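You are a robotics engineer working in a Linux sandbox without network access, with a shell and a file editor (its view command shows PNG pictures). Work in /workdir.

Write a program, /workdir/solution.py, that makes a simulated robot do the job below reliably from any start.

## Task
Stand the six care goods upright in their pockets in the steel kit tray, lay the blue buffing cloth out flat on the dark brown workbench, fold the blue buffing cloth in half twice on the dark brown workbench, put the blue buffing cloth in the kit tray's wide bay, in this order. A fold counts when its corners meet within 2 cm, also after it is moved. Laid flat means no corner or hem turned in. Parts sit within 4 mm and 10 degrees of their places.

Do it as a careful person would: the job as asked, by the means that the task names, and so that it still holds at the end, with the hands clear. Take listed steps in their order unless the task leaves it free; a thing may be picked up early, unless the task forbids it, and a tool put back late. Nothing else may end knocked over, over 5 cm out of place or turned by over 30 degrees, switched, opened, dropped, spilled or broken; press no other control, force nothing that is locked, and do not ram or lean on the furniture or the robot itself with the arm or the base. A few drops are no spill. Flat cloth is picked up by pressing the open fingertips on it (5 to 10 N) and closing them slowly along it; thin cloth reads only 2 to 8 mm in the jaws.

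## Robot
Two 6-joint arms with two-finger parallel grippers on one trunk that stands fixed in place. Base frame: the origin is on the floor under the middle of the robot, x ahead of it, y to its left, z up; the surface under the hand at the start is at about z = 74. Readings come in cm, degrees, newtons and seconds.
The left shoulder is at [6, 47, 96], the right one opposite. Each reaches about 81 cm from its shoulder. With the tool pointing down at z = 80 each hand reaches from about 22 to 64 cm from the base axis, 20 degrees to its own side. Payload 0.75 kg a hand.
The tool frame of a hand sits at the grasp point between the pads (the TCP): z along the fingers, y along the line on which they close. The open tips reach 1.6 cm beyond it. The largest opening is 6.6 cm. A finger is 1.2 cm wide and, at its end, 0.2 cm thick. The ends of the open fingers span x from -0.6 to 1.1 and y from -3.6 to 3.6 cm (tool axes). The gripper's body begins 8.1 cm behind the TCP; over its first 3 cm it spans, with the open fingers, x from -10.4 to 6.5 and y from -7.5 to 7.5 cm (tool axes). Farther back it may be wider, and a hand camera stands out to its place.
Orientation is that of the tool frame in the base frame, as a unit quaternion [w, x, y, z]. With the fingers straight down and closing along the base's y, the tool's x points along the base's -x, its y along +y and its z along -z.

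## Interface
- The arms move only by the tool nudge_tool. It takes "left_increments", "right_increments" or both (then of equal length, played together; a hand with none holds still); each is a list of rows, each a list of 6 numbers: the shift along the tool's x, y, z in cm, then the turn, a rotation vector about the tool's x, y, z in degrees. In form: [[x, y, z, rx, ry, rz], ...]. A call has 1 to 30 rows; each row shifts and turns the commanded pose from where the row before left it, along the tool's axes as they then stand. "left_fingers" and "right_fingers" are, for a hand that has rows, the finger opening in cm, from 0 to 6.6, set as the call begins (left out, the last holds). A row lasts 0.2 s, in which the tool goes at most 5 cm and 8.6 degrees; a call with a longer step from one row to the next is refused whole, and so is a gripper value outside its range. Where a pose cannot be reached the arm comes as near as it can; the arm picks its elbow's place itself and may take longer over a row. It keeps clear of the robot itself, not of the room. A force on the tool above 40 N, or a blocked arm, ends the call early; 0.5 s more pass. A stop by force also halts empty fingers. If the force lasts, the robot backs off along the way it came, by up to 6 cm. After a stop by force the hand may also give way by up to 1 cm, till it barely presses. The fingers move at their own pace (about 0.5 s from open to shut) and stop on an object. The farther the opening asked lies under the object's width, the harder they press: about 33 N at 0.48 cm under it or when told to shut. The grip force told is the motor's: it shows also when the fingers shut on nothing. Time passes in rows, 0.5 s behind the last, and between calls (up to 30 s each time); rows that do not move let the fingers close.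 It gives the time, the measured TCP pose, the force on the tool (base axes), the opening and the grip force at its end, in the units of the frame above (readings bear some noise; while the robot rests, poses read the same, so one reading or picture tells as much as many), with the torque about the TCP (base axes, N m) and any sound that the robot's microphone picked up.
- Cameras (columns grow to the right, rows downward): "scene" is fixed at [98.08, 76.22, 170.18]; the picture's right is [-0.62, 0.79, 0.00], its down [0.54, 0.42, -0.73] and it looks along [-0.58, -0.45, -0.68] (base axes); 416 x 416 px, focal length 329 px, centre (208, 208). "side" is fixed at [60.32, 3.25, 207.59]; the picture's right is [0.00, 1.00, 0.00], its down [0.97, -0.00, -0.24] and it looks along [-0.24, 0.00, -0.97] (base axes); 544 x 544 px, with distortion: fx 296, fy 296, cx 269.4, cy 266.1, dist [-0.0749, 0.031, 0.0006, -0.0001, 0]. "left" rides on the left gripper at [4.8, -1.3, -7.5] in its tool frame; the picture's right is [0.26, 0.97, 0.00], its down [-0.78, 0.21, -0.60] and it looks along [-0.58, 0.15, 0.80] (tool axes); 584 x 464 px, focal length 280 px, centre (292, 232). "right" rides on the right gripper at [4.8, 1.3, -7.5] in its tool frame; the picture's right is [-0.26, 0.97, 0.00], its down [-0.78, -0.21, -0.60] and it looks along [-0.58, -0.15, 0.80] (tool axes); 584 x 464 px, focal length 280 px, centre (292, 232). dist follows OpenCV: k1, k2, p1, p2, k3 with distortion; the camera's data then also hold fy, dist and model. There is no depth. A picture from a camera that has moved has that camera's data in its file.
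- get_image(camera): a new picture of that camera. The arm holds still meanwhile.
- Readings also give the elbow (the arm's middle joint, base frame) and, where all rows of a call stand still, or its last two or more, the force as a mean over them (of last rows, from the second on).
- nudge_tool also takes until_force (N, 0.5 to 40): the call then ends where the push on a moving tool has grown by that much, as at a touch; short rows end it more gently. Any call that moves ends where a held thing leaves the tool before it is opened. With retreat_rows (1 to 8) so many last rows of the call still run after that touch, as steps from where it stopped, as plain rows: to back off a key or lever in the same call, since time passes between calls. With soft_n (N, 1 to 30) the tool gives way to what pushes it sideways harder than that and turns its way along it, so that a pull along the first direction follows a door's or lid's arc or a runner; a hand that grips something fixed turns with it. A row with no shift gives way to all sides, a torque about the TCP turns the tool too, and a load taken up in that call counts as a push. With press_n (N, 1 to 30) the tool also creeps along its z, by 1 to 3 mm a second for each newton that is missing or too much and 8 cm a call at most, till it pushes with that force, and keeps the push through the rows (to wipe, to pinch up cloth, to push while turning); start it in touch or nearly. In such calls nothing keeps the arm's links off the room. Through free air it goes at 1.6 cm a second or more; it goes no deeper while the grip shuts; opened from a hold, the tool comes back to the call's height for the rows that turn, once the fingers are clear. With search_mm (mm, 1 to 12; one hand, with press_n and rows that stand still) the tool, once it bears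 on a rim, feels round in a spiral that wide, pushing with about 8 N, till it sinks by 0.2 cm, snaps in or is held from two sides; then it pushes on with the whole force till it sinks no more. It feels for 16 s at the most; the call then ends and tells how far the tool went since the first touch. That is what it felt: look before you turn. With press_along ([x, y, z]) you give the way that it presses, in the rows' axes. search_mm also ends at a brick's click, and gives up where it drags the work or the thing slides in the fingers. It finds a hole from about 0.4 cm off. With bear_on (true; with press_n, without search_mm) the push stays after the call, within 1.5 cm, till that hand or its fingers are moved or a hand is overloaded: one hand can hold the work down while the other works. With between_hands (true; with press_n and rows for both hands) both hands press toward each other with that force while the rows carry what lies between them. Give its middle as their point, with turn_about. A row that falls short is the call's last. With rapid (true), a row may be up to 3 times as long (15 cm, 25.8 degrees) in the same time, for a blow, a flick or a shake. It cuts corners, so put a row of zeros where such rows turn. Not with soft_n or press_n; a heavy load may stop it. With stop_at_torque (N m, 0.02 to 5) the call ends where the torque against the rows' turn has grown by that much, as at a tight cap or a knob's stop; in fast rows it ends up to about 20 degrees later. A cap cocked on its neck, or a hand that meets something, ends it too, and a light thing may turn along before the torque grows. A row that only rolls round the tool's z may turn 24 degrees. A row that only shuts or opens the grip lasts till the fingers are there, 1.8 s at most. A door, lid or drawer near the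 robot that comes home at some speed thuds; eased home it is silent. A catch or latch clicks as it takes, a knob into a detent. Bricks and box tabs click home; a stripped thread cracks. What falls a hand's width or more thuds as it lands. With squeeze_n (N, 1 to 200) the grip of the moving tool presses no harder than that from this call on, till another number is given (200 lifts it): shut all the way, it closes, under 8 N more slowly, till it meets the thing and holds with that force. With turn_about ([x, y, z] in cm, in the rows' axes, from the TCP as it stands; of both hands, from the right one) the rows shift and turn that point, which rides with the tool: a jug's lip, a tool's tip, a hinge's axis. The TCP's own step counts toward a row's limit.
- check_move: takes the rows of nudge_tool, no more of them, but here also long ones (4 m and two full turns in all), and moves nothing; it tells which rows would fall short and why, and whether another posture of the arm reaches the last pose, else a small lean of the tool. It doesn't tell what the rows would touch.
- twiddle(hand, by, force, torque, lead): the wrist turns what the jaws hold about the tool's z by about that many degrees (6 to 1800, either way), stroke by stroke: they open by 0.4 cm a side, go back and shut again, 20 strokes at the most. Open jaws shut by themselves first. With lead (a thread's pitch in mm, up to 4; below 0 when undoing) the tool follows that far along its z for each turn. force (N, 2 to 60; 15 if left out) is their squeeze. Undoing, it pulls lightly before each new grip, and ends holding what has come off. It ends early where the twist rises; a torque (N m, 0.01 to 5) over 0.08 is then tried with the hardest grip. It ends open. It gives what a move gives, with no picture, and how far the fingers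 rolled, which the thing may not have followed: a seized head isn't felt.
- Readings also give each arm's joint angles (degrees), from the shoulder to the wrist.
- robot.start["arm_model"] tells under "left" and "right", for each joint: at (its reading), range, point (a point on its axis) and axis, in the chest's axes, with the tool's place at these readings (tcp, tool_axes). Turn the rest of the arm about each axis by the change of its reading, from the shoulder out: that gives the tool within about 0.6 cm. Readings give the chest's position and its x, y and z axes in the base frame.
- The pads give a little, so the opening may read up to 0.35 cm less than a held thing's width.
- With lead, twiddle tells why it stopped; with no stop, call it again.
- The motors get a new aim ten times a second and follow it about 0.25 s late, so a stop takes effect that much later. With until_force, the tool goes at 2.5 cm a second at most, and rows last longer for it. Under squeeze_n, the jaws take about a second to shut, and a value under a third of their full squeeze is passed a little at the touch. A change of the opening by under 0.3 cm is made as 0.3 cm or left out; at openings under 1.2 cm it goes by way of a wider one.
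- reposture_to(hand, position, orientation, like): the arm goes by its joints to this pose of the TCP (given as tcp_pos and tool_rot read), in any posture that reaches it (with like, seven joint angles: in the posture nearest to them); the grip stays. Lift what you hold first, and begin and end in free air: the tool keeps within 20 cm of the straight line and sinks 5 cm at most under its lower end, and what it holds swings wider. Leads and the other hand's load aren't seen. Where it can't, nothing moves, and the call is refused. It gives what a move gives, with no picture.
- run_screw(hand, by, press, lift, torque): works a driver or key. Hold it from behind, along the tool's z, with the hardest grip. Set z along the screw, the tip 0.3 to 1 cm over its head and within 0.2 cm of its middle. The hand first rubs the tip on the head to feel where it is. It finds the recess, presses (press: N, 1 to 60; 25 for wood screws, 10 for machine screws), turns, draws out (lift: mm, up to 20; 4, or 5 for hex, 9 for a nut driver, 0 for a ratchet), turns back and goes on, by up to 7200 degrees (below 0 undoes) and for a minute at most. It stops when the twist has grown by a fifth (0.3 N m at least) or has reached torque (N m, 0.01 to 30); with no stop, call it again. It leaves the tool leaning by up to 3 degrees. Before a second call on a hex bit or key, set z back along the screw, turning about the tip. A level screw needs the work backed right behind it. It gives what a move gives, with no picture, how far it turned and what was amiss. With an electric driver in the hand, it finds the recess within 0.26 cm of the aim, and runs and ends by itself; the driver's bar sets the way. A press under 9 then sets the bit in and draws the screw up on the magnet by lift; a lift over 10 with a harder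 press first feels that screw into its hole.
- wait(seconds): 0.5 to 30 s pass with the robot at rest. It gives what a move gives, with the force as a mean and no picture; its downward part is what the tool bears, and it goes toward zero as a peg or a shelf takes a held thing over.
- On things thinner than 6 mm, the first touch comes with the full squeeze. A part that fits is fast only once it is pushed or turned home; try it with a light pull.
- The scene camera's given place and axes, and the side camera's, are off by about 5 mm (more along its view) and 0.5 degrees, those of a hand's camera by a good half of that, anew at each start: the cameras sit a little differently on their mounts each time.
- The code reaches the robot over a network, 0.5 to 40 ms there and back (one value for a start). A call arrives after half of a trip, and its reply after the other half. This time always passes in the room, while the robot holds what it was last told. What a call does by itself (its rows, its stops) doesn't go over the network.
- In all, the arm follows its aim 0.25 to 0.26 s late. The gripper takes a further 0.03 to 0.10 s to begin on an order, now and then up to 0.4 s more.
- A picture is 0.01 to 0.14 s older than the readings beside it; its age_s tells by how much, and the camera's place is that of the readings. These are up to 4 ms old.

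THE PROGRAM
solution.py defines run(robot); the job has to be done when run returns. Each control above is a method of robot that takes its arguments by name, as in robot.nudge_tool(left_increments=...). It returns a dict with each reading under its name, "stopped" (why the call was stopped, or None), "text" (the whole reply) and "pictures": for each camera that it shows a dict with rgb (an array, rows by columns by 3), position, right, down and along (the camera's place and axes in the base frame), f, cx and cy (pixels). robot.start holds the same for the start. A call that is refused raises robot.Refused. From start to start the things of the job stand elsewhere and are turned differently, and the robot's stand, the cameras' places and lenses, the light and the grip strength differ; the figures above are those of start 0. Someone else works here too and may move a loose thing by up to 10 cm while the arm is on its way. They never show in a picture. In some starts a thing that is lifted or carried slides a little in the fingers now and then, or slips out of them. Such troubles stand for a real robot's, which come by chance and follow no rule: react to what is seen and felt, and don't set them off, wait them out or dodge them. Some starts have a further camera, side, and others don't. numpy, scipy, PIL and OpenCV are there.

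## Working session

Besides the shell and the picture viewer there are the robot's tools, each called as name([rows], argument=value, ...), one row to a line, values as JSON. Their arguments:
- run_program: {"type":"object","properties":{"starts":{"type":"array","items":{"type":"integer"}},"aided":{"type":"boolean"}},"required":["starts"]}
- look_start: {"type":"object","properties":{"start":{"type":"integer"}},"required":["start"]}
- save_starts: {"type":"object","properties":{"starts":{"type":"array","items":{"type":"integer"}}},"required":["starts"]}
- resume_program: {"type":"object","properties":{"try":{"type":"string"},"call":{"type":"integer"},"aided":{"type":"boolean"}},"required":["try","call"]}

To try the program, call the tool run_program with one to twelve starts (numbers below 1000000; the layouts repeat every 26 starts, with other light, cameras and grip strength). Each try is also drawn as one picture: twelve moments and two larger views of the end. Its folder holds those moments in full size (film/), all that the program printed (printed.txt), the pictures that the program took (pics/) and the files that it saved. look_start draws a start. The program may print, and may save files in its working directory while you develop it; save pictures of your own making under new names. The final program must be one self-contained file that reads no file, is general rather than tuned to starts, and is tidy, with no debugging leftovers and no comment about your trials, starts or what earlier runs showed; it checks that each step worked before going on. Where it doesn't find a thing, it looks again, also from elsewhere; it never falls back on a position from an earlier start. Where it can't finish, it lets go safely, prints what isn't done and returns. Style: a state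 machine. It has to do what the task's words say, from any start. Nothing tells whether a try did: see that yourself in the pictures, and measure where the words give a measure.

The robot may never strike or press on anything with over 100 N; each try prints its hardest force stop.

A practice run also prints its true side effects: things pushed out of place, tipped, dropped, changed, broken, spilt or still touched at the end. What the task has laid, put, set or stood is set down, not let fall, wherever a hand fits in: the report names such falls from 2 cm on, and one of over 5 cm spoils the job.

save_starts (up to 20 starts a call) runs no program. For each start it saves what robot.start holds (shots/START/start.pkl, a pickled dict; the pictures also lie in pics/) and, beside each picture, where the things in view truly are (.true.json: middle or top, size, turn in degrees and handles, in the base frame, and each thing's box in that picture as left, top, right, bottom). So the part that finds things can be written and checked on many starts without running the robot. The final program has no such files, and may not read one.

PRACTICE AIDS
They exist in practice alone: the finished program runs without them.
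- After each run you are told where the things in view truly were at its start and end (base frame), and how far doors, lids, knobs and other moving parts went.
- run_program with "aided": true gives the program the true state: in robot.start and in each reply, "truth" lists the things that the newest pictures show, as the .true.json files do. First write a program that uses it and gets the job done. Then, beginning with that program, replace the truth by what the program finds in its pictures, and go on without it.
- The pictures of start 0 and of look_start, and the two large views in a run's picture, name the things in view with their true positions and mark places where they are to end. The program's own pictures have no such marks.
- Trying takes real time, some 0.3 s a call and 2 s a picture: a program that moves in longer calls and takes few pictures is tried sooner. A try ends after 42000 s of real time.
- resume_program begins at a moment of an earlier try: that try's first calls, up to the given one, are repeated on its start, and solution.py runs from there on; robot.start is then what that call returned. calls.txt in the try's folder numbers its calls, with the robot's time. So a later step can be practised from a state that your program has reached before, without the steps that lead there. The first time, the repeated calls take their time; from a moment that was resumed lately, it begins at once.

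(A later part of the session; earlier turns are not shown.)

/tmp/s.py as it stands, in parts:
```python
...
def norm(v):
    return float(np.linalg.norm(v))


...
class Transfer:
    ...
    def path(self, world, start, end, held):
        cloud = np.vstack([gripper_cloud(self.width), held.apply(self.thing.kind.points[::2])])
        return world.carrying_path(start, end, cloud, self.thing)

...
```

```bash
cd /workdir && ls -lt exp | head -14 && cat exp/u1.py | head -50; for r in 124 176 177 178; do echo == $r; cut -c1-200 runs/${r}_*/out.txt | grep -v "pressed\|offset\|span\|aside" | head -24; done
```

```text
total 300
-rw-r--r-- 1 agent agent   283 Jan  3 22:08 misslab.py
-rw-r--r-- 1 agent agent   787 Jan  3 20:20 droplab.py
-rw-r--r-- 1 agent agent   381 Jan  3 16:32 f2lab.py
-rw-r--r-- 1 agent agent  1612 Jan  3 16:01 f1lab.py
-rw-r--r-- 1 agent agent  1504 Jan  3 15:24 fly.py
-rw-r--r-- 1 agent agent  3039 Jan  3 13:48 pat.py
-rw-r--r-- 1 agent agent  2496 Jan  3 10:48 x1.py
-rw-r--r-- 1 agent agent  3811 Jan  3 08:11 v1.py
-rw-r--r-- 1 agent agent  1676 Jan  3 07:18 s1.py
-rw-r--r-- 1 agent agent  1152 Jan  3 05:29 p2.py
-rw-r--r-- 1 agent agent  2028 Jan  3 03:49 p1.py
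-rw-r--r-- 1 agent agent  3646 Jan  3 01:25 r6.py
-rw-r--r-- 1 agent agent  1267 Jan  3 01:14 r5.py

def HANG(tag):
    r=SPY[0].get_image(camera='scene'); t=true('blue')
    if not t: return P('HANG',tag,'not seen')
    c=np.array(t[0]['own_corners']); d=lambda i,j:round(norm(c[i]-c[j]),1)
    P('HANG',tag,(c-BENCH*UP).round(1).tolist(),'01 %s 12 %s 23 %s 30 %s'%(d(0,1),d(1,2),d(2,3),d(3,0)))
def shake(body,arms,vector,times):
    rows={}
    for arm in arms:
        v=arm.command.R.T@vector; rows[arm]=[[*map(float,s*v),0.,0.,0.] for s in [0.5]+[-1,1]*times+[-0.5]]
    body.send(rows,rapid=True)
def spread(self):
    V=variant(); world,sheet,hands=self.world,self.sheet,self.hands
    hems=long_hems(sheet); ends=hems[V.get('hem',0)][1:]
    plan=plan_spreading(world,self.arms,sheet,ends,True)
    carry=self.take(plan.carry,plan.ends,6.0)
    self.expect(plan.lay,plan.lay.hang+2,plan.most+3)
    hands.carry(carry,plan.lay.lifting(carry,plan.least))
    span=hands.stretch(carry,1.2,plan.most)
    hands.carry(carry,[carry.station+vec(0,0,0,0,span-carry.station[4])])
    self.body.wait(1.0); HANG('hang')
    if V.get('shake'):
        hands.carry(carry,[carry.station+vec(-8,0,6,0,-1.5)])
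        for vector in V['shake']:
            try: shake(self.body,carry.arms,vec(*vector),3)
            except Slip as e: P('SLIP',e)
            self.body.wait(2.0); HANG('shaken %s'%(vector,))
        hands.carry(carry,[carry.station+vec(8,0,-6,0,1.5)])
    for st in plan.lay.lowering(carry,span)[:3]:
        hands.carry(carry,[st],2.0); HANG('low %.1f'%(st[2]-BENCH))
    hands.carry(carry,plan.lay.lowering(carry,span)[3:],2.0)
    hands.iron(carry); hands.let_go(carry,4.5)
    self.survey(self.expected); CLOTH('decide'); SHOW(self)
ClothJob.spread=spread
== 124
[230 419s] REVIVED /workdir/runs/123_start20/ck_230.pkz 0.05 spread
[230 419s] KEPT spread
[230 419s] VARIANT shake=[(8,0,0),(0,0,8),(14,0,0)]
[236 428s]   pinched left 0.26
[242 437s]   pinched right 0.26
[251 449s] HANG hang [[67.6, -14.8, 29.6], [67.5, -16.0, 8.8], [54.8, 17.8, 5.6], [53.4, 16.1, 29.2]] 01 20.8 12 36.2 23 23.7 30 34.0
[255 457s] HANG shaken (8, 0, 0) [[59.1, -14.4, 36.1], [61.2, -15.6, 14.9], [46.2, 17.9, 11.8], [45.6, 15.4, 35.6]] 01 21.3 12 36.8 23 23.9 30 32.7
[258 462s] HANG shaken (0, 0, 8) [[59.0, -14.4, 36.3], [59.8, -16.4, 15.2], [47.9, 18.2, 11.8], [46.0, 15.1, 35.5]] 01 21.2 12 36.7 23 24.0 30 32.2
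[259 463s] EXTRA nudge_tool {'left hand out of reach, approached as far as the arm can': 'row 1 (row 1: the arm is stretched; short by 1.5 cm and 0.0 degrees)', 'right hand out of reach, approached as
[259 463s] SLIP left hand out of reach, approached as far as the arm can
[261 466s] HANG shaken (14, 0, 0) [[63.7, -14.5, 37.3], [64.3, -16.4, 16.2], [53.0, 18.4, 13.1], [51.8, 15.3, 36.8]] 01 21.2 12 36.7 23 23.9 30 32.1
[264 469s] HANG low 26.7 [[64.5, -16.5, 24.4], [64.8, -17.4, 3.0], [51.8, 17.1, 0.8], [50.4, 14.8, 24.7]] 01 21.4 12 36.9 23 24.1 30 34.3
[266 470s] HANG low 23.6 [[60.0, -18.7, 21.6], [61.7, -15.8, 0.5], [52.8, 17.3, 0.1], [45.9, 12.9, 21.7]] 01 21.4 12 34.3 23 23.1 30 34.6
[268 472s] HANG low 17.1 [[52.6, -22.1, 16.6], [61.7, -15.5, 0.1], [52.4, 16.9, 0.1], [38.6, 9.7, 15.0]] 01 20.0 12 33.7 23 21.5 30 34.8
[269 476s]   iron 1
[282 497s] TRUE decide open 0.98 top 75.5 [[40.4, -33.7, 0.3], [61.2, -17.2, 0.1], [49.1, 14.6, 0.1], [23.1, 1.0, 0.1]] gaps [26.6 29.3 34.  38.8 42.2 49.1] level 49.1
[282 497s]   views 3
[282 497s] DONE [None, None, None, None, None, None]
[283 503s] END [] {'spread': 4}
[283 503s] real 696.6215395927429
== 176
[229 431s] REVIVED /workdir/runs/170_start19/ck_229.pkz 0.09 fold_once
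[229 431s] VARIANT T={1:(0.0,20),0:(0.0,20),2:(0.0,0)}
[239 447s] K 1 0.0 20 opening 0.25 grip 6.2
[242 467s]   held [2.8 2.7 4.1] 3.88960978065851
[248 471s]   free in 1.6 z -0.1
[259 481s]   ironed in -2.6 z 0.1
[265 490s] K 0 0.0 20 opening 0.0 grip 25.7
[268 511s]   held [-2.7 -1.6  0. ] 0.7493692651843734
[274 515s]   free in 0.7 z 0.0
[282 522s]   ironed in -0.7 z 0.0
[291 539s] K 2 0.0 0 opening 0.03 grip 0.0
[297 543s]   free in 1.7 z 0.0
[307 552s]   ironed in -2.5 z 0.8
[307 552s] DONE [None, None, None, None, None, None]
[309 557s] END ['flat'] {'spread': 5, 'pull': 1, 'trouble': 1}
[309 557s] real 225.43826842308044
== 177
[229 431s] REVIVED /workdir/runs/170_start19/ck_229.pkz 0.09 fold_once
[229 431s] VARIANT T={1:(0.36,20),0:(0.36,20),2:(0.45,20)}
[241 449s] K 1 0.36 20 opening 0.34 grip 0.2
[244 469s]   held [2.9 2.8 3.5] 4.030983176452574
[250 473s]   free in 1.1 z 0.0
[258 480s]   ironed in -2.2 z 0.1
[266 492s] K 0 0.36 20 opening 0.37 grip 0.1
[269 512s]   held [-1.8 -1.6  0. ] 0.11894811544026639
[275 516s]   free in 0.1 z 0.0
[285 525s]   ironed in -2.6 z 0.0
[294 543s] K 2 0.45 20 opening 0.43 grip 0.0
[297 563s]   held [ 0.7 -4.1  0. ] 3.482020782090885
[303 567s]   free in 3.5 z 0.0
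[312 575s]   ironed in 0.7 z 0.0
[312 575s] DONE [None, None, None, None, None, None]
[314 580s] END ['flat'] {'spread': 5, 'pull': 1, 'trouble': 1}
[314 580s] real 233.56720852851868
== 178
[360 703s] REVIVED /workdir/runs/175_start29/ck_360.pkz 0.07 spread
[360 703s] VARIANT cure='plough',creep=15
[361 703s] K start d02 1.2 d13 6.8 [[24.8, 16.0, 0.1], [48.3, 13.3, 0.1], [51.8, -23.0, 0.1], [25.0, -21.4, 0.1]] top 75.7
[367 712s]   pinched left 0.26 [ 0.11 -0.08]
[373 721s]   pinched right 0.26 [0.12 0.17]
[381 730s] K hang d02 8.2 d13 9.7 [[24.1, 15.8, 28.6], [26.9, 18.3, 5.7], [23.9, -17.8, 6.1], [21.1, -13.2, 27.8]] top 104.9
[383 746s] K hang later d02 8.2 d13 9.8 [[24.2, 15.7, 28.7], [26.9, 18.3, 5.8], [24.0, -17.8, 6.2], [21.1, -13.1, 27.9]] top 105.0
[395 777s]   views 3
[396 777s] K laid d02 6.6 d13 11.0 [[54.0, 15.7, 0.3], [34.6, 18.0, 2.1], [32.7, -20.5, 0.1], [51.6, -15.5, 0.4]] top 77.4
[396 777s] CORNER 1 [33.34 19.15 74.  ] cut 1.2
[402 790s]   touch (3.68, 0.29)
[405 792s]   hover (3.31, 0.71)
[406 794s]   at (0.41, 0.53)
[408 795s]   at (0.65, 1.47)
[410 796s]   at (1.59, 1.23)
[412 798s]   at (-1.11, 0.48)
[415 799s] K first d02 6.5 d13 10.0 [[53.8, 15.9, 0.2], [33.8, 18.7, 1.3], [32.7, -20.5, 0.1], [51.6, -15.5, 0.4]] top 77.3
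[424 812s] K second d02 6.5 d13 10.4 [[53.8, 15.9, 0.2], [34.0, 18.4, 1.5], [32.7, -20.5, 0.1], [51.6, -15.5, 0.4]] top 77.3
[440 840s]   pinched right 0.29 [0.26 0.09]
[446 850s]   pinched left 0.26 [ 0.06 -0.12]
[455 862s] K hang d02 8.5 d13 7.9 [[61.1, 16.6, 5.3], [57.1, 13.8, 27.6], [57.0, -16.3, 27.8], [59.0, -20.3, 5.4]] top 105.2
[456 867s]   iron [True, True]
[473 898s]   views 4
[474 898s] K laid d02 -0.0 d13 0.2 [[54.3, 17.4, 1.4], [25.3, 18.4, 0.3], [24.9, -21.3, 0.1], [53.8, -20.7, 1.1]] top 75.4
```

```bash
cd /workdir && cat exp/v1.py exp/x1.py; ls runs | sed -n '150,260p' | tr '\n' ' '; for r in 181 183 184; do echo == $r; cut -c1-170 runs/${r}_*/out.txt | grep -v "pressed\|offset\|span\|aside" | head -16; done
```

```text
def cs():
    for cam in JOBS[0].body.fixed_cameras:
        SPY[0].get_image(camera=cam)
        if true('blue'): break
    return np.array(true('blue')[0]['own_corners'])
def tell(tag):
    c=cs(); P('K',tag,'d02 %.1f d13 %.1f'%(48.6-norm(c[0]-c[2]),48.6-norm(c[1]-c[3])),(c-BENCH*UP).round(1).tolist(),'top',true('blue')[0]['top_z']); return c
def ideal(sheet,far,left):
    frame,size=sheet.rectangle(); p=size/2-frame.local(sheet.outline)[:,:2]*(far,left)
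    o=vec(*[np.median(p[(abs(p[:,1-i]-10)<3.5)&(p[:,i]<8),i]) for i in(0,1)])
    return frame.apply(np.append((size/2-o)*(far,left),0)),unit(frame.R@vec(-far,-left,0)),((p-o).sum(1)/2**.5).min()
def relay(s,far,flip,iron):
    hands,sheet=s.hands,s.sheet
    ends=[sheet.outline[np.linalg.norm(sheet.outline-ideal(sheet,far,l)[0],axis=1).argmin()] for l in(1,-1)]
    plan=plan_spreading(s.world,s.arms,sheet,ends,True,flip)
    carry=s.take(plan.carry,plan.ends,6.0); s.expect(plan.lay,plan.lay.hang+2,plan.most+3)
    hands.carry(carry,plan.lay.lifting(carry,plan.least)); span=hands.stretch(carry,1.2,plan.most)
    hands.carry(carry,[carry.station+vec(0,0,0,0,span-carry.station[4])]); s.body.wait(1.0); tell('hang')
    if flip and V.get('creep'): s.body.wait(V['creep']); tell('hang later')
    hands.carry(carry,plan.lay.lowering(carry,span)[:-1],2.0)
    if iron: hands.iron(plan.lay.ironing(carry,span))
    else: hands.carry(carry,[plan.lay.lowering(carry,span)[-1]+vec(0,0,0.8,0,0)],2.0)
    hands.let_go(carry,4.5); s.survey(s.expected); SHOW(s); return tell('laid')
def peek(s,arm,c,inward):
    s.body.park(s.body.other(arm)); steps=np.arange(-1,8,1.4)
    q=s.hands.overlook(arm,c+3*inward+box_points(steps-3.5,steps-3.5,(0,))); s.hands.look_from(arm,q); LOG[-1]['tag']='set'; LOG[-1]['at']=c+3*inward
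def part(s,arm,c,inward,start):
    pinch=min([Pinch(s.world,arm,c+start*inward,heading(inward)+f) for f in(90,-90)],key=lambda p:p.cost)
    s.hands.set_down_on(pinch,0.6); end=pinch.nudged(-3*inward)
    s.hands.slide([end],OPEN,4); s.body.move(arm,[end.tool.shifted(4*UP)],1.5,free=False)
def plough(s,arm,c,inward,start,roll,path):
    body=s.body
    for f in(90,-90):
        R=turn(roll*np.cross(-inward,UP))@pointing_down(heading(-inward)+f); low=FINGERTIP-vec(0,np.sign(R[2,1])*OPEN/2,0)
        at=lambda d,h:Pose(c+d*inward+h*UP-R@low,R)
        q=arm.joints_for(at(start,5),np.zeros(6))
        if q is not None and passage(s.world,{arm:q},[[at(start,0)],[at(-1,0.3)]],0.5,OPEN): break
    else: return P('no plough')
    body.travel(arm,q,81,OPEN); body.move(arm,[at(start,1.0)],1.5); body.settle([arm],0.2)
    body.move(arm,[at(start,-0.7)],0.4,free=False); tip=lambda:(round((arm.tool.apply(low)-c)@inward,2),round(arm.tool.apply(low)[2]-BENCH,2)); floor=tip()[1]; P('  touch',tip())
    body.move(arm,[at(start,floor+path[0][1])],0.3,free=False); body.settle([arm],0.12); P('  hover',tip())
    for d,h in path: body.move(arm,[at(d,floor+h)],0.6,free=False); P('  at',tip()); body.look(arm); LOG[-1]['tag']='set'; LOG[-1]['at']=c+3*inward
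    body.move(arm,[at(path[-1][0],5)],1.5,free=False)
def lab(s):
    tell('start'); t=relay(s,-1,True,V.get('iron',0)) if V.get('flip',1) else cs()
    for k in V.get('ks',(1,)):
        c,inward,cut=min((ideal(s.sheet,a,b) for a in(1,-1) for b in(1,-1)),key=lambda e:norm(e[0]-t[k])); arm=s.left if c[1]>s.sheet.outline[:,1].mean() else s.right
        P('CORNER',k,c,'cut %.1f'%cut); peek(s,arm,c,inward)
        if V.get('cure')=='plough': plough(s,arm,c,inward,2*cut+1,45,[(2*cut-1.8,0.35),(cut-0.5,1.3),(1.5,0.8),(-1,0.3)])
        else: part(s,arm,c,inward,2*cut+0.6)
        tell('first'); peek(s,arm,c,inward)
        part(s,arm,c,inward,5.0); tell('second'); peek(s,arm,c,inward)
    if V.get('then',1): s.survey(s.expected); relay(s,-1,False,1)
ClothJob.spread=lab


RNG=np.random.default_rng(); REC=[]
def corners_now():
    for cam in JOBS[0].body.fixed_cameras:
        SPY[0].get_image(camera=cam)
        if true('blue'): return np.array(true('blue')[0]['own_corners']),true('blue')[0]['top_z']
    return np.full((4,3),np.nan),0
def lab_decide(s):
    was=s.done; r=_decide(s); P('VERDICT',r.__name__)
    if was==2 and REC: REC[-1].update(verdict=r.__name__,n2=SPY[0].n); pickle.dump(REC,open('rec.pkl','wb'))
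    if r.__name__=='fold_again': s.done=0; return s.spread
    if r.__name__=='groom' and s.sheet.strays(vec(WIDTH,LENGTH),s.sheet.hems_meet)[1]<2.2: s.holds=[None]; return s.fold_once
    return s.spread if r.__name__=='groom' else r
lab_decide.__name__='decide'; ClothJob.decide=lab_decide
def fold_once(s):
    plan=plan_first_fold(s.world,s.arms,s.sheet)
    if plan is None: return s.make_room(s.spread)
    middles,carry,lay=plan
    aside={a:RNG.uniform(-0.5,1.1) for a in s.arms}; st=int(RNG.integers(2))
    held=np.sign((s.last_held-s.sheet.rectangle()[0].p)@s.sheet.rectangle()[0].R[:,0])*lay.way
    P('FOLD1',[(p.point[:2],round(p.yaw),p.lean) for p in carry.pinches],'lay',lay.frame.p[:2],round(heading(lay.frame.R[:,0])),lay.way,'aside',np.round(list(aside.values()),2),'stretch',st,'held leads',held)
    f=s.sheet.rectangle()[0]
    R=dict(n=SPY[0].n,aside=[aside[a] for a in s.arms],st=st,way=lay.way,held=held,frame=(lay.frame.p,lay.frame.R),flat=(f.p,f.R),line=s.sheet.middle_line(),pre=corners_now(),leans=[p.lean for p in carry.pinches],yaws=[p.yaw for p in carry.pinches],drag=abs(lay.end-lay.start)-lay.hang)
    carry=s.take(carry,middles,lambda sheet,pinch,hem:s.hands.sight_line(sheet,pinch,hem,-aside[pinch.arm]*lay.way))
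    span=carry.station[4]
    s.expect(lay,WIDTH/2+3,LENGTH+3)
    s.hands.carry(carry,lay.lifting(carry,span))
    R['span0']=span
    if st:
        span=s.hands.stretch(carry,1.2,span+2.5)
        s.hands.carry(carry,[carry.station+vec(0,0,0,0,span-carry.station[4])])
    R['span']=span
    s.body.wait(1.0)
    R['hang']=corners_now(); R['open']=[a.opening for a in s.arms]
    for a in s.arms: s.body.look(a); LOG[-1]['tag']='hang'
    s.hands.carry(carry,lay.lowering(carry,span),2.0)
    R['landed']=corners_now(); R['tips']=[a.tool.apply(FINGERTIP) for a in s.arms]
    s.hands.let_go(carry,3.0)
    R['free']=corners_now(); REC.append(R)
    s.done=2; s.last_held=lay.frame.apply((lay.end,0,0)); s.open_side=-lay.way*lay.frame.R[:,0]
    return s.inspect
ClothJob.fold_once=fold_once
119_start1 120_start1 121_start15 121_start16 121_start27 121_start50 122_start20 122_start3 122_start8 122_start9 123_start20 123_start3 123_start8 123_start9 124_start20 125_start12 125_start20 125_start3 125_start9 126_start9 127_start9 128_start9 129_start9 130_start9 131_start9 132_start9 133_start9 134_start9 135_start9 136_start9 137_start9 138_start9 139_start9 140_start9 141_start9 142_start9 143_start9 144_start9 145_start9 146_start9 147_start9 148_start9 149_start9 150_start9 151_start9 152_start9 153_start9 154_start9 155_start9 156_start9 157_start9 158_start9 159_start9 160_start9 161_start9 162_start9 163_start9 164_start9 165_start9 166_start9 167_start9 168_start9 169_start9 170_start15 170_start19 170_start21 170_start8 171_start19 172_start19 173_start19 174_start19 175_start29 175_start34 175_start45 175_start47 176_start19 177_start19 178_start29 179_start38 179_start44 179_start46 179_start49 180_start28 180_start30 180_start32 180_start39 181_start55 181_start60 181_start64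 181_start70 182_start102 182_start89 182_start92 182_start96 183_start107 183_start109 183_start113 183_start116 184_start113 185_start113 186_start113 187_start113 188_start113 189_start113 190_start113 191_start113 192_start113 193_start113 194_start113 195_start113 196_start113 == 181
[20 50s]   tray share 0.93 1 261 [0. 0. 0.] [-0.01  0.04 -0.03 -0.   -0.08 -0.07]
[28 61s]   seated 0 0.00 0.00 [0. 0. 0. 0. 0. 0.]
[28 61s]   caught [0.] [  0.     0.     0.82 -16.14 -14.95   0.  ]
[28 61s]   seated 1 0.00 0.00 [0. 0. 0. 0. 0. 0.]
[28 61s]   seated 1 0.00 0.00 [0. 0. 0. 0. 0. 0.]
[28 61s]   caught [0. 0.] [  0.     0.     0.22 -11.99   0.46  -0.  ]
[28 61s]   caught [0. 0.] [  0.     0.     0.22 -11.99   0.46  -0.  ]
[28 61s]   seated 2 0.00 0.00 [0. 0. 0. 0. 0. 0.]
[28 61s]   seated 2 0.00 0.00 [0. 0. 0. 0. 0. 0.]
[28 61s]   caught [0. 0.] [  0.     0.     0.48 -11.99   0.46  -0.  ]
[28 61s]   caught [0. 0.] [  0.     0.     0.48 -11.99   0.46  -0.  ]
[28 61s]   seated 3 0.00 0.00 [0. 0. 0. 0. 0. 0.]
[28 61s]   seated 3 0.00 0.00 [0. 0. 0. 0. 0. 0.]
[28 61s]   caught [0. 0.] [  0.     0.     0.19 -11.99   0.46  -0.  ]
[28 61s]   caught [0. 0.] [  0.     0.     0.19 -11.99   0.46  -0.  ]
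[28 61s]   seated 4 0.00 0.00 [0. 0. 0. 0. 0. 0.]
== 183
[20 49s]   tray share 0.94 1 266 [0. 0. 0.] [ 0.   -0.1   0.02 -0.31  0.25 -0.26]
[28 60s]   seated 0 0.00 0.00 [0. 0. 0. 0. 0. 0.]
[28 60s]   caught [0.] [  0.     0.     0.11 -11.99   0.45  -0.  ]
[28 60s]   seated 1 0.00 0.00 [0. 0. 0. 0. 0. 0.]
[28 60s]   seated 1 0.00 0.00 [0. 0. 0. 0. 0. 0.]
[28 60s]   caught [0. 0.] [  0.     0.     0.22 -11.99   0.45  -0.  ]
[28 60s]   caught [0. 0.] [  0.     0.     0.22 -11.99   0.45  -0.  ]
[28 60s]   seated 2 0.00 0.00 [0. 0. 0. 0. 0. 0.]
[28 60s]   seated 2 0.00 0.00 [0. 0. 0. 0. 0. 0.]
[28 60s]   caught [0. 0.] [  0.     0.     0.48 -11.99   0.45  -0.  ]
[28 60s]   caught [0. 0.] [  0.     0.     0.48 -11.99   0.45  -0.  ]
[28 60s]   seated 3 0.00 0.00 [0. 0. 0. 0. 0. 0.]
[28 60s]   seated 3 0.00 0.00 [0. 0. 0. 0. 0. 0.]
[28 60s]   caught [0. 0.] [  0.     0.     0.19 -11.99   0.45  -0.  ]
[28 60s]   caught [0. 0.] [  0.     0.     0.19 -11.99   0.45  -0.  ]
[28 60s]   seated 4 0.00 0.00 [0. 0. 0. 0. 0. 0.]
== 184
[212 393s] REVIVED /workdir/runs/183_start113/ck_212.pkz 0.07 fold_again
[212 393s] VARIANT x=0
[212 393s] KEPT fold_again
[212 393s] FOLD2 [ 45.   -42.22] [39.96 -2.7 ] -90.0 0 0.0
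[225 412s] TRUE arch in [39.2 39.8  0.4 -0.2] side [7.7 5.1 6.2 5. ] z [0.2 0.3 0.1 0.1] top 75.9 max 40.0
[226 413s]   touch [-1.62  0.13] [-11.3  -6.1  25.6]
[227 415s]   slid [-0.28  0.29] [ 0.7 -1.7 -0.1]
[228 416s]   in [2.29 0.55]
[230 418s] TRUE shut 0.23 in [39.2 39.8  0.6  0. ] side [7.7 5.1 6.8 4.3] z [0.2 0.3 0.1 0.1] top 76.6 max 39.8
[232 424s] TRUE short in [39.2 40.1 37.  29.8] side [ 7.7  5.5  7.6 -2.1] z [0.2 0.4 2.6 1.1] top 76.9 max 13.5
[232 424s]   tip [35.46  0.05  1.46]
[234 425s] TRUE flat in [39.3 40.2 36.8 30.4] side [ 8.2  6.   7.9 -2. ] z [0.2 0.4 3.2 0.9] top 77.2 max 13.5
[234 425s]   tip [35.85  0.31  1.5 ]
[236 426s] TRUE steep in [39.3 40.2 37.7 30.1] side [ 8.2  6.   7.8 -2. ] z [0.2 0.4 1.9 0.6] top 77.2 max 13.7
[236 426s]   tip [35.62  0.41  1.54]
[238 428s] TRUE home in [39.6 40.6 39.7 32.7] side [ 8.3  6.2  7.6 -2.2] z [0.2 0.3 2.6 0.6] top 76.9 max 12.6
```

```bash
cd /workdir && cat > dog.py <<'E'
import glob,re,numpy as np,os
for f in sorted(glob.glob('runs/1[7-9]*/out.txt')+glob.glob('runs/20*/out.txt')):
    cks=sorted(int(re.findall(r'ck_(\d+)',x)[0]) for x in glob.glob(os.path.dirname(f)+'/ck_*'))
    for l in open(f):
        m=re.match(r'\[(\d+) (\d+)s\] TRUE decide open ([\d.]+) top ([\d.]+) (\[\[.*\]\])',l)
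        if not m or float(m[3])<0.95: continue
        c=np.array(eval(m[5])); out=[]
        for k in range(4):
            a,b,o=c[(k+1)%4],c[(k+3)%4],c[(k+2)%4]
            d=np.linalg.norm((a-b)[:2]); e=48.6-np.linalg.norm((c[k]-o)[:2])
            sides=sorted([np.linalg.norm((a-o)[:2]),np.linalg.norm((b-o)[:2])])
            if e>1.6 and sides[0]>28.4 and sides[1]>37.9: out.append('c%d in %.1f z %.1f'%(k,e,c[k][2]))
        if out: print(f[5:-8],m[1],m[2]+'s','top',m[4],out,'ck',[x for x in cks if abs(x-int(m[1]))<3])
E
python3 dog.py
```

```text
170_start19 369 713s top 75.3 ['c3 in 2.4 z 0.5'] ck [369]
170_start21 490 954s top 76.2 ['c1 in 4.1 z 1.1'] ck [490]
170_start21 528 1019s top 75.7 ['c1 in 1.8 z 1.7'] ck [528]
170_start8 458 831s top 75.5 ['c3 in 2.3 z 0.1'] ck [458]
175_start45 233 428s top 75.6 ['c3 in 4.8 z 1.3'] ck [233]
175_start45 268 488s top 75.3 ['c3 in 2.5 z 1.3'] ck [268]
175_start45 304 546s top 75.4 ['c3 in 2.2 z 1.4'] ck [304]
175_start45 367 669s top 75.3 ['c3 in 3.1 z 1.3'] ck [367]
175_start45 402 728s top 75.4 ['c3 in 2.7 z 1.4'] ck [402]
175_start45 469 844s top 75.4 ['c3 in 2.5 z 1.4'] ck [469]
179_start38 689 1338s top 74.9 ['c1 in 1.7 z 0.1'] ck [689]
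179_start44 207 384s top 76.0 ['c3 in 2.7 z 2.0'] ck [207]
179_start44 284 527s top 75.2 ['c3 in 3.5 z 0.1'] ck [284]
179_start44 309 573s top 74.9 ['c3 in 3.1 z -1.2'] ck [309]
179_start44 390 712s top 75.8 ['c3 in 3.4 z 1.8'] ck [390]
179_start44 417 769s top 75.9 ['c3 in 2.7 z 1.9'] ck [417]
179_start44 500 921s top 75.4 ['c3 in 3.9 z 0.1'] ck [500]
179_start44 526 970s top 75.0 ['c3 in 2.9 z -1.7'] ck [526]
179_start44 685 1254s top 76.4 ['c3 in 2.3 z 2.4'] ck [685]
179_start46 158 304s top 75.5 ['c3 in 2.1 z 0.1'] ck [158]
179_start49 756 1354s top 75.2 ['c1 in 3.9 z 0.1'] ck [756]
179_start49 777 1390s top 75.2 ['c1 in 3.8 z 0.1'] ck [777]
179_start49 788 1409s top 75.2 ['c1 in 3.8 z 0.1'] ck [788]
179_start49 808 1443s top 75.2 ['c1 in 3.7 z 0.1'] ck [808]
180_start28 427 599s top 75.3 ['c3 in 3.1 z -0.8'] ck [427]
180_start28 463 668s top 76.4 ['c1 in 8.3 z 0.1'] ck [463]
180_start28 478 707s top 76.4 ['c1 in 8.3 z 0.1'] ck [478]
180_start28 544 834s top 75.3 ['c1 in 3.1 z 0.1'] ck [544]
180_start28 645 1036s top 75.5 ['c1 in 2.6 z 0.1'] ck [645]
180_start32 900 1258s top 75.8 ['c1 in 2.0 z 0.6'] ck [900]
180_start32 940 1323s top 76.3 ['c1 in 2.0 z 0.5'] ck []
180_start32 1084 1588s top 75.4 ['c3 in 1.9 z 0.5'] ck [1084]
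181_start55 543 1042s top 75.5 ['c3 in 1.9 z 0.9'] ck [543]
181_start60 652 1174s top 76.4 ['c1 in 1.7 z 2.2'] ck [652]
181_start60 692 1241s top 75.9 ['c3 in 3.5 z 0.1'] ck [692]
181_start64 329 599s top 75.7 ['c3 in 2.9 z 1.7'] ck [329]
182_start102 505 730s top 75.2 ['c3 in 1.8 z 0.1'] ck [505]
182_start102 896 1409s top 75.6 ['c1 in 1.9 z 1.4'] ck [896, 898]
182_start102 938 1475s top 75.6 ['c1 in 3.7 z 0.1'] ck [938, 940]
182_start102 1170 1887s top 75.5 ['c0 in 1.9 z 0.1'] ck [1170, 1172]
182_start89 828 1248s top 75.5 ['c1 in 1.8 z 0.3', 'c3 in 1.8 z 1.2'] ck [828]
182_start96 526 744s top 76.5 ['c3 in 1.8 z 2.5'] ck [526]
182_start96 1153 1829s top 75.8 ['c1 in 3.0 z 1.6'] ck [1153, 1155]
182_start96 1196 1904s top 75.8 ['c1 in 3.6 z 1.5'] ck [1196]
182_start96 1246 1994s top 75.8 ['c1 in 3.5 z 1.8'] ck [1246, 1248]
182_start96 1285 2058s top 75.9 ['c1 in 2.8 z 1.8'] ck [1285]
202_start43 794 1209s top 75.6 ['c3 in 2.8 z 0.1'] ck [794]
202_start43 1066 1669s top 75.6 ['c3 in 2.5 z 1.4'] ck [1066]
202_start43 1083 1693s top 75.6 ['c3 in 2.5 z 1.4'] ck [1083]
202_start43 1146 1789s top 75.6 ['c3 in 2.8 z 1.6'] ck [1146]
202_start43 1224 1921s top 75.2 ['c3 in 2.3 z 0.1'] ck [1224]
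202_start71 558 835s top 75.2 ['c3 in 2.7 z 1.2'] ck [558]
202_start71 823 1294s top 75.2 ['c3 in 1.6 z 0.1'] ck [823]
202_start71 1052 1684s top 75.0 ['c1 in 2.8 z -2.0'] ck [1052]
202_start73 443 607s top 75.5 ['c3 in 2.1 z 0.1'] ck [443]
202_start73 504 716s top 75.3 ['c3 in 1.8 z 0.1'] ck [504]
```

```bash
cd /workdir && cat dry.py; cat exp/pat.py | head -60; sed -n 100,196p src/c_arm.py; sed -n 1,48p src/c_arm.py
```

```text
# dry run of an experiment build: exact arms, frozen truth
import sys,os,pickle,types,traceback,shutil
os.makedirs('/tmp/dry',exist_ok=True); src=open('/workdir/solution.py').read(); os.chdir('/tmp/dry')
saved=open('/workdir/variants.txt').read()
exec(compile(src,'/workdir/solution.py','exec'))
log=pickle.load(open(os.path.dirname(BASE)+'/log.pkl','rb'))['log']
truth={}
for l in log:
    for t in l['truth'] or []: truth[t['name']]=t
class Fake: start={}; Refused=KeyError
spy=Spy(Fake()); spy.truth=list(truth.values())
def send(self,rows,fingers=None,**o):
    for a in rows:
        a.q=a.goal.copy()
        if fingers is not None: a.opening=max(fingers,0.3)
Body.send=send; Body.picture=lambda s,c:None; Body.look=lambda s,a:None; Body.wait=lambda s,t:None; Arm.learn_give=lambda s,m:None; keep=lambda *a:None
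for _ in saved.strip().split('\n'):
    with open(BASE,'rb') as fh: pickle.load(fh); job=Loader(fh).load()
    try: experiment(job); print('ok')
    except Exception as e: print([(f.lineno,f.line[:110]) for f in traceback.extract_tb(e.__traceback__)[1:-1]],repr(e))
open('/workdir/variants.txt','w').write(saved)

def true_z(job,arm,view,corner,tag):
    job.hands.look_from(arm,view.q); LOG[-1].update(tag=tag,at=corner)
    t=true('blue')
    if not t: return 0
    c=np.array(t[0]['own_corners'])+GAUGE[0]; d=np.linalg.norm((c-corner)[:,:2],axis=1)
    if (d<6).sum()>2:
        P('LAB',tag,'z',(c[:,2]-BENCH).round(1),'max %.1f'%spatial.distance.pdist(c).max()); LOG[-1]['note']='%.1f'%np.ptp(c[:,2]); return np.ptp(c[:,2])-0.6
    i=d.argmin(); P('LAB',tag,'corner',i,'z %.1f'%(c[i,2]-BENCH),(c[i]-corner)[:2].round(1)); LOG[-1]['note']='%.1f'%(c[i,2]-BENCH)
    return c[i,2]-BENCH if d[i]<5 else 0
def lab_pat(job,arm,view,corner,inward):
    if true_z(job,arm,view,corner,'first')<0.6: return False
    for seconds in ([],[10],[30,30]):
        job.hands.pat(job.world,arm,corner,inward,seconds)
        true_z(job,arm,view,corner,'pat%d'%sum(seconds)); job.body.wait(8)
        if true_z(job,arm,view,corner,'later')<0.45: break
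    return True
def groom(self):
    frame=self.sheet.rectangle()[0]; bad=False
    t=TRUTH[1] if TRUTH else None
    for arm,far in itertools.product(sorted(self.arms,key=lambda arm:norm(arm.tool.p-frame.p)),(1,-1)):
        corner,ways=self.sheet.hems_meet(far,arm.sign)[0],-(frame.R[:,:2]*(far,arm.sign)).T
        view,shift=self.hands.glance(self.sheet,arm,corner,ways[0],-ways[1])
        corner,missing=self.close_up(view,0.15).turned_in(corner+shift,ways)
        P('  corner',arm.side,far,'missing %.2f'%missing); LOG[-1].update(tag='set',at=corner+3*unit(ways.sum(0)),note='%.1f'%missing)
        if missing<2.2 and lab_pat(self,arm,view,corner,unit(ways.sum(0))):
            corner,missing=self.close_up(self.body.look(arm),0.15).turned_in(corner,ways); P('  corner after missing %.2f'%missing)
        bad|=missing>1.38
    if bad or not self.flatish: return self.lay_again()
    CLOTH('groomed')
    self.done,self.holds=1,[None]
    return self.fold_once
ClothJob.groom=groom
_decide2=ClothJob.decide
def decide(s):
    r=_decide2(s); s.flatish=r.__name__=='groom'
    if r.__name__ in('spread','turn_over') and TRUTH and TRUTH[1]['lies_open']>0.9 and max(c[2] for c in TRUTH[1]['own_corners'])>BENCH+0.9 and s.attempts['lab']<2:
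        s.attempts['lab']+=1; return s.groom
    if r.__name__=='stow' or s.attempts['second fold']>s.attempts['lab2'] and TRUTH and TRUTH[0][-1]<4:
        s.attempts['lab2']=s.attempts['second fold']
        target=s.open_corner(); view,shift=s.hands.glance(s.sheet,s.left,*target)
        top=Sheet(s.world,[view],0.6).layer_corners(target[0]+shift,*target[1:])[-1]
        lab_pat(s,s.left,view,top+0.6*UP,unit(target[1]-target[2]))
        if spatial.distance.pdist(true('blue')[0]['own_corners']).max()<2.6: s.done=3; r=s.stow
    return r
ClothJob.decide=decide
_check_bay=ClothJob.check_bay
def check_bay(s):
    r=_check_bay(s)
    if s.sheet.outline is not None:
        target=s.open_corner(); top=s.sheet.layer_corners(*target)[-1]
        lab_pat(s,s.left,s.body.look(s.left),top+1.0*UP,unit(target[1]-target[2]))
    return r
ClothJob.check_bay=check_bay
        return self.tool_at(self.q)

    def joints_for(self, pose, seed=None):
        """Joint readings at which the tool truly stands at `pose`, or None if that is out of easy reach."""
        plain = self.base_fault(self.errors).inverse() @ pose @ self.last_link().inverse()
        q = self.model.solve(plain, (self.goal if seed is None else seed) + self.errors[:6])
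        if q is None:
            return None
        q = q - self.errors[:6]
        low, high = self.model.limits.T + np.outer((1, -1), self.JOINT_MARGIN)
        easy = (q > low).all() and (q < high).all() and q[2] > 18 and q[4] > 8 and abs(q[3]) < 110 + 1.5 * np.clip(q[4] - 15, 0, 17)
        return q if easy else None

    def viewpoints(self, point, distances, clear=85.0):
        """Joints at which the camera looks at a point from behind the fingers, the nearest and steepest first."""
        outward = heading(point - self.shoulder)
        for distance, yaw, lean in itertools.product(distances, (0, -50, 50, -100, 100), (0, 12, 24, -15)):
            R = pointing_down(outward + yaw, lean)
            tool = Pose(point - R @ self.mount.apply(distance * unit((0, -0.28, 1))), R)
            q = self.joints_for(tool, np.zeros(6))
            if q is not None and tool.apply(GRIPPER)[:, 2].min() > clear and tool.p[0] > 22:
                yield q

    # sag and friction

    def loads(self, q):
        """Rough gravity torque on each joint."""
        tool, points, axes = self.model.chain(q)
        masses = ((0.8, (points[1] + points[2]) / 2, 1), (0.6, (points[2] + points[4]) / 2, 2),
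                  (0.9, points[4] + (tool.p - points[4]) * 0.42 - tool.R[:, 0], 5))
        torque = np.zeros(6)
        for mass, centre, last in masses:
            lever = np.cross(centre - points[:last + 1], UP)
            torque[:last + 1] -= 0.0981 * mass * (lever * axes[:last + 1]).sum(1)
        return torque

    def aim_for(self, q, drift):
        """Joint command that brings the joints to q, when they last moved the way of `drift` (-1 to 1)."""
        return q - self.give[:, 0] * self.loads(q) + self.give[:, 1] * drift

    def learn_give(self, moved):
        """Refine sag and friction from where the joints came to rest in free air."""
        loads = self.loads(self.q)
        for i in np.flatnonzero(moved & (np.abs(self.drift) > 0.95)):
            feature = vec(loads[i], -self.drift[i])
            doubt = self.give_doubt[i]
            gain = doubt @ feature / (feature @ doubt @ feature + 0.25 ** 2)
            self.give[i] += gain * np.clip(self.q[i] - self.aim[i] - self.give[i] @ feature, -0.8, 0.8)
            self.give_doubt[i] = doubt - np.outer(gain, feature @ doubt)

    def row_to(self, aim):
        """The row that takes the command to the joint aim, or as far toward it as a row can go."""
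        twist = self.command.twist_to(self.model.forward(aim))
        aim = self.aim + (aim - self.aim) / max(1, norm(twist[:3]) / 4.8, norm(twist[3:]) / 8.2)
        pose = self.model.forward(aim)
        step = self.command.inverse() @ pose
        self.command, self.aim = pose, aim
        return [float(v) for v in (*step.p, *turn_of(step.R))]

    def rows_along(self, joints):
        rows = []
        for q in joints:
            self.drift = np.clip(self.drift + (q - self.goal) / 0.15, -1, 1)
            self.goal = q
            rows.append(self.row_to(self.aim_for(q, self.drift)))
        return rows

    def line(self, poses, step, count=None, seed=None):
        """Joints along straight lines from the present goal through the poses, or None."""
        q = self.goal if seed is None else seed
        here, joints = self.tool_at(q), []
        for pose in poses:
            pieces = count or self.pieces(here, pose, step)
            for share in np.arange(1, pieces + 1) / pieces:
                q, before = self.joints_for(here.toward(pose, share), q), q
                if q is None or np.abs(q - before).max() > 40:
                    return None
                joints.append(q)
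            here = pose
        return joints

    @staticmethod
    def pieces(here, there, step):
        twist = here.twist_to(there)
        return max(1, int(np.ceil(max(norm(twist[:3]) / step, norm(twist[3:]) / min(7.0, 3.5 * step)))))

    def sweep(self, q, seed=None):
        """Joints along a straight line in joint space, in steps that a row allows."""
        start = self.goal if seed is None else seed
        probes = [self.model.forward(start + (q - start) * share) for share in np.linspace(0, 1, 7)]
        count = 6 * max(norm(a.twist_to(b)[:3]) / 3.8 for a, b in zip(probes, probes[1:]))
        count = int(np.ceil(max(count, 6 * max(norm(a.twist_to(b)[3:]) / 7 for a, b in zip(probes, probes[1:])), 1)))
        return [start + (q - start) * share for share in np.arange(1, count + 1) / count]


class Body:
    """The robot: moves of one or both arms, grips and pictures."""


# ---------------------------------------------------------------- arms

class Trouble(Exception):
    """A step did not go as planned; the job looks again and decides anew."""


class Slip(Trouble):
    """A call ended early: what was held left the hand, or the hand met something."""


def box_points(xs, ys, zs):
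    return np.array([(x, y, z) for x in xs for y in ys for z in zs], float)


def finger_points(side, opening):
    """Corners of one finger in the tool frame."""
    sections = ((TIP, -0.25, 0.95, 0.0, 0.2), (-3.1, -1.85, 1.9, 0.3, 2.2), (-5.9, -2.8, 2.7, 0.3, 2.4))
    return np.vstack([box_points((x0, x1), (side * (opening / 2 + y0), side * (opening / 2 + y1)), (z,))
                      for z, x0, x1, y0, y1 in sections])


GRIPPER = np.vstack([finger_points(-1, OPEN), finger_points(1, OPEN),
                     box_points((-10.4, 6.5), (-7.5, 7.5), (-8.1, -11.1))])


def finger_edges(opening):
    """Points on the fingertips' outline as the hand's camera sees it: points, tangents, outward directions."""
    rows = []
    for side in (-1, 1):
        y = opening / 2 + 0.013
        for start, along, length, outward in (
                (vec(0.855, side * y, TIP), vec(-1, 0, 0), 1.015, vec(0, -side, 0)),
                (vec(-0.16, side * y, TIP), vec(-0.341, side * 0.089, -1), 4.5, vec(0, -side, 0)),
                (vec(0.855, side * (y + 0.153), TIP), vec(0.202, side * 0.427, -1), 3.5, vec(1, 0, 0))):
            rows += [(start + along * length * share, unit(along), outward) for share in np.linspace(0.15, 0.85, 14)]
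    return [np.array(column) for column in zip(*rows)]


class Arm:
    """One arm: where it is read, where it truly is, and what to command to bring it somewhere.

    `errors` are the calibrated faults of the chain from the base to the camera: six joint offsets,
    the last link's shift and turn, and the base's shift and tilt."""

    ERROR_SPREAD = vec(1.2, 0.8, 0.5, 3, 3, 3, 0.3, 0.3, 0.4, 0.35, 0.35, 0.35, 0.9, 0.9, 0.4, 0.7, 0.7)
    JOINT_MARGIN = vec(5, 0.7, 5, 5, 5, 5)
```

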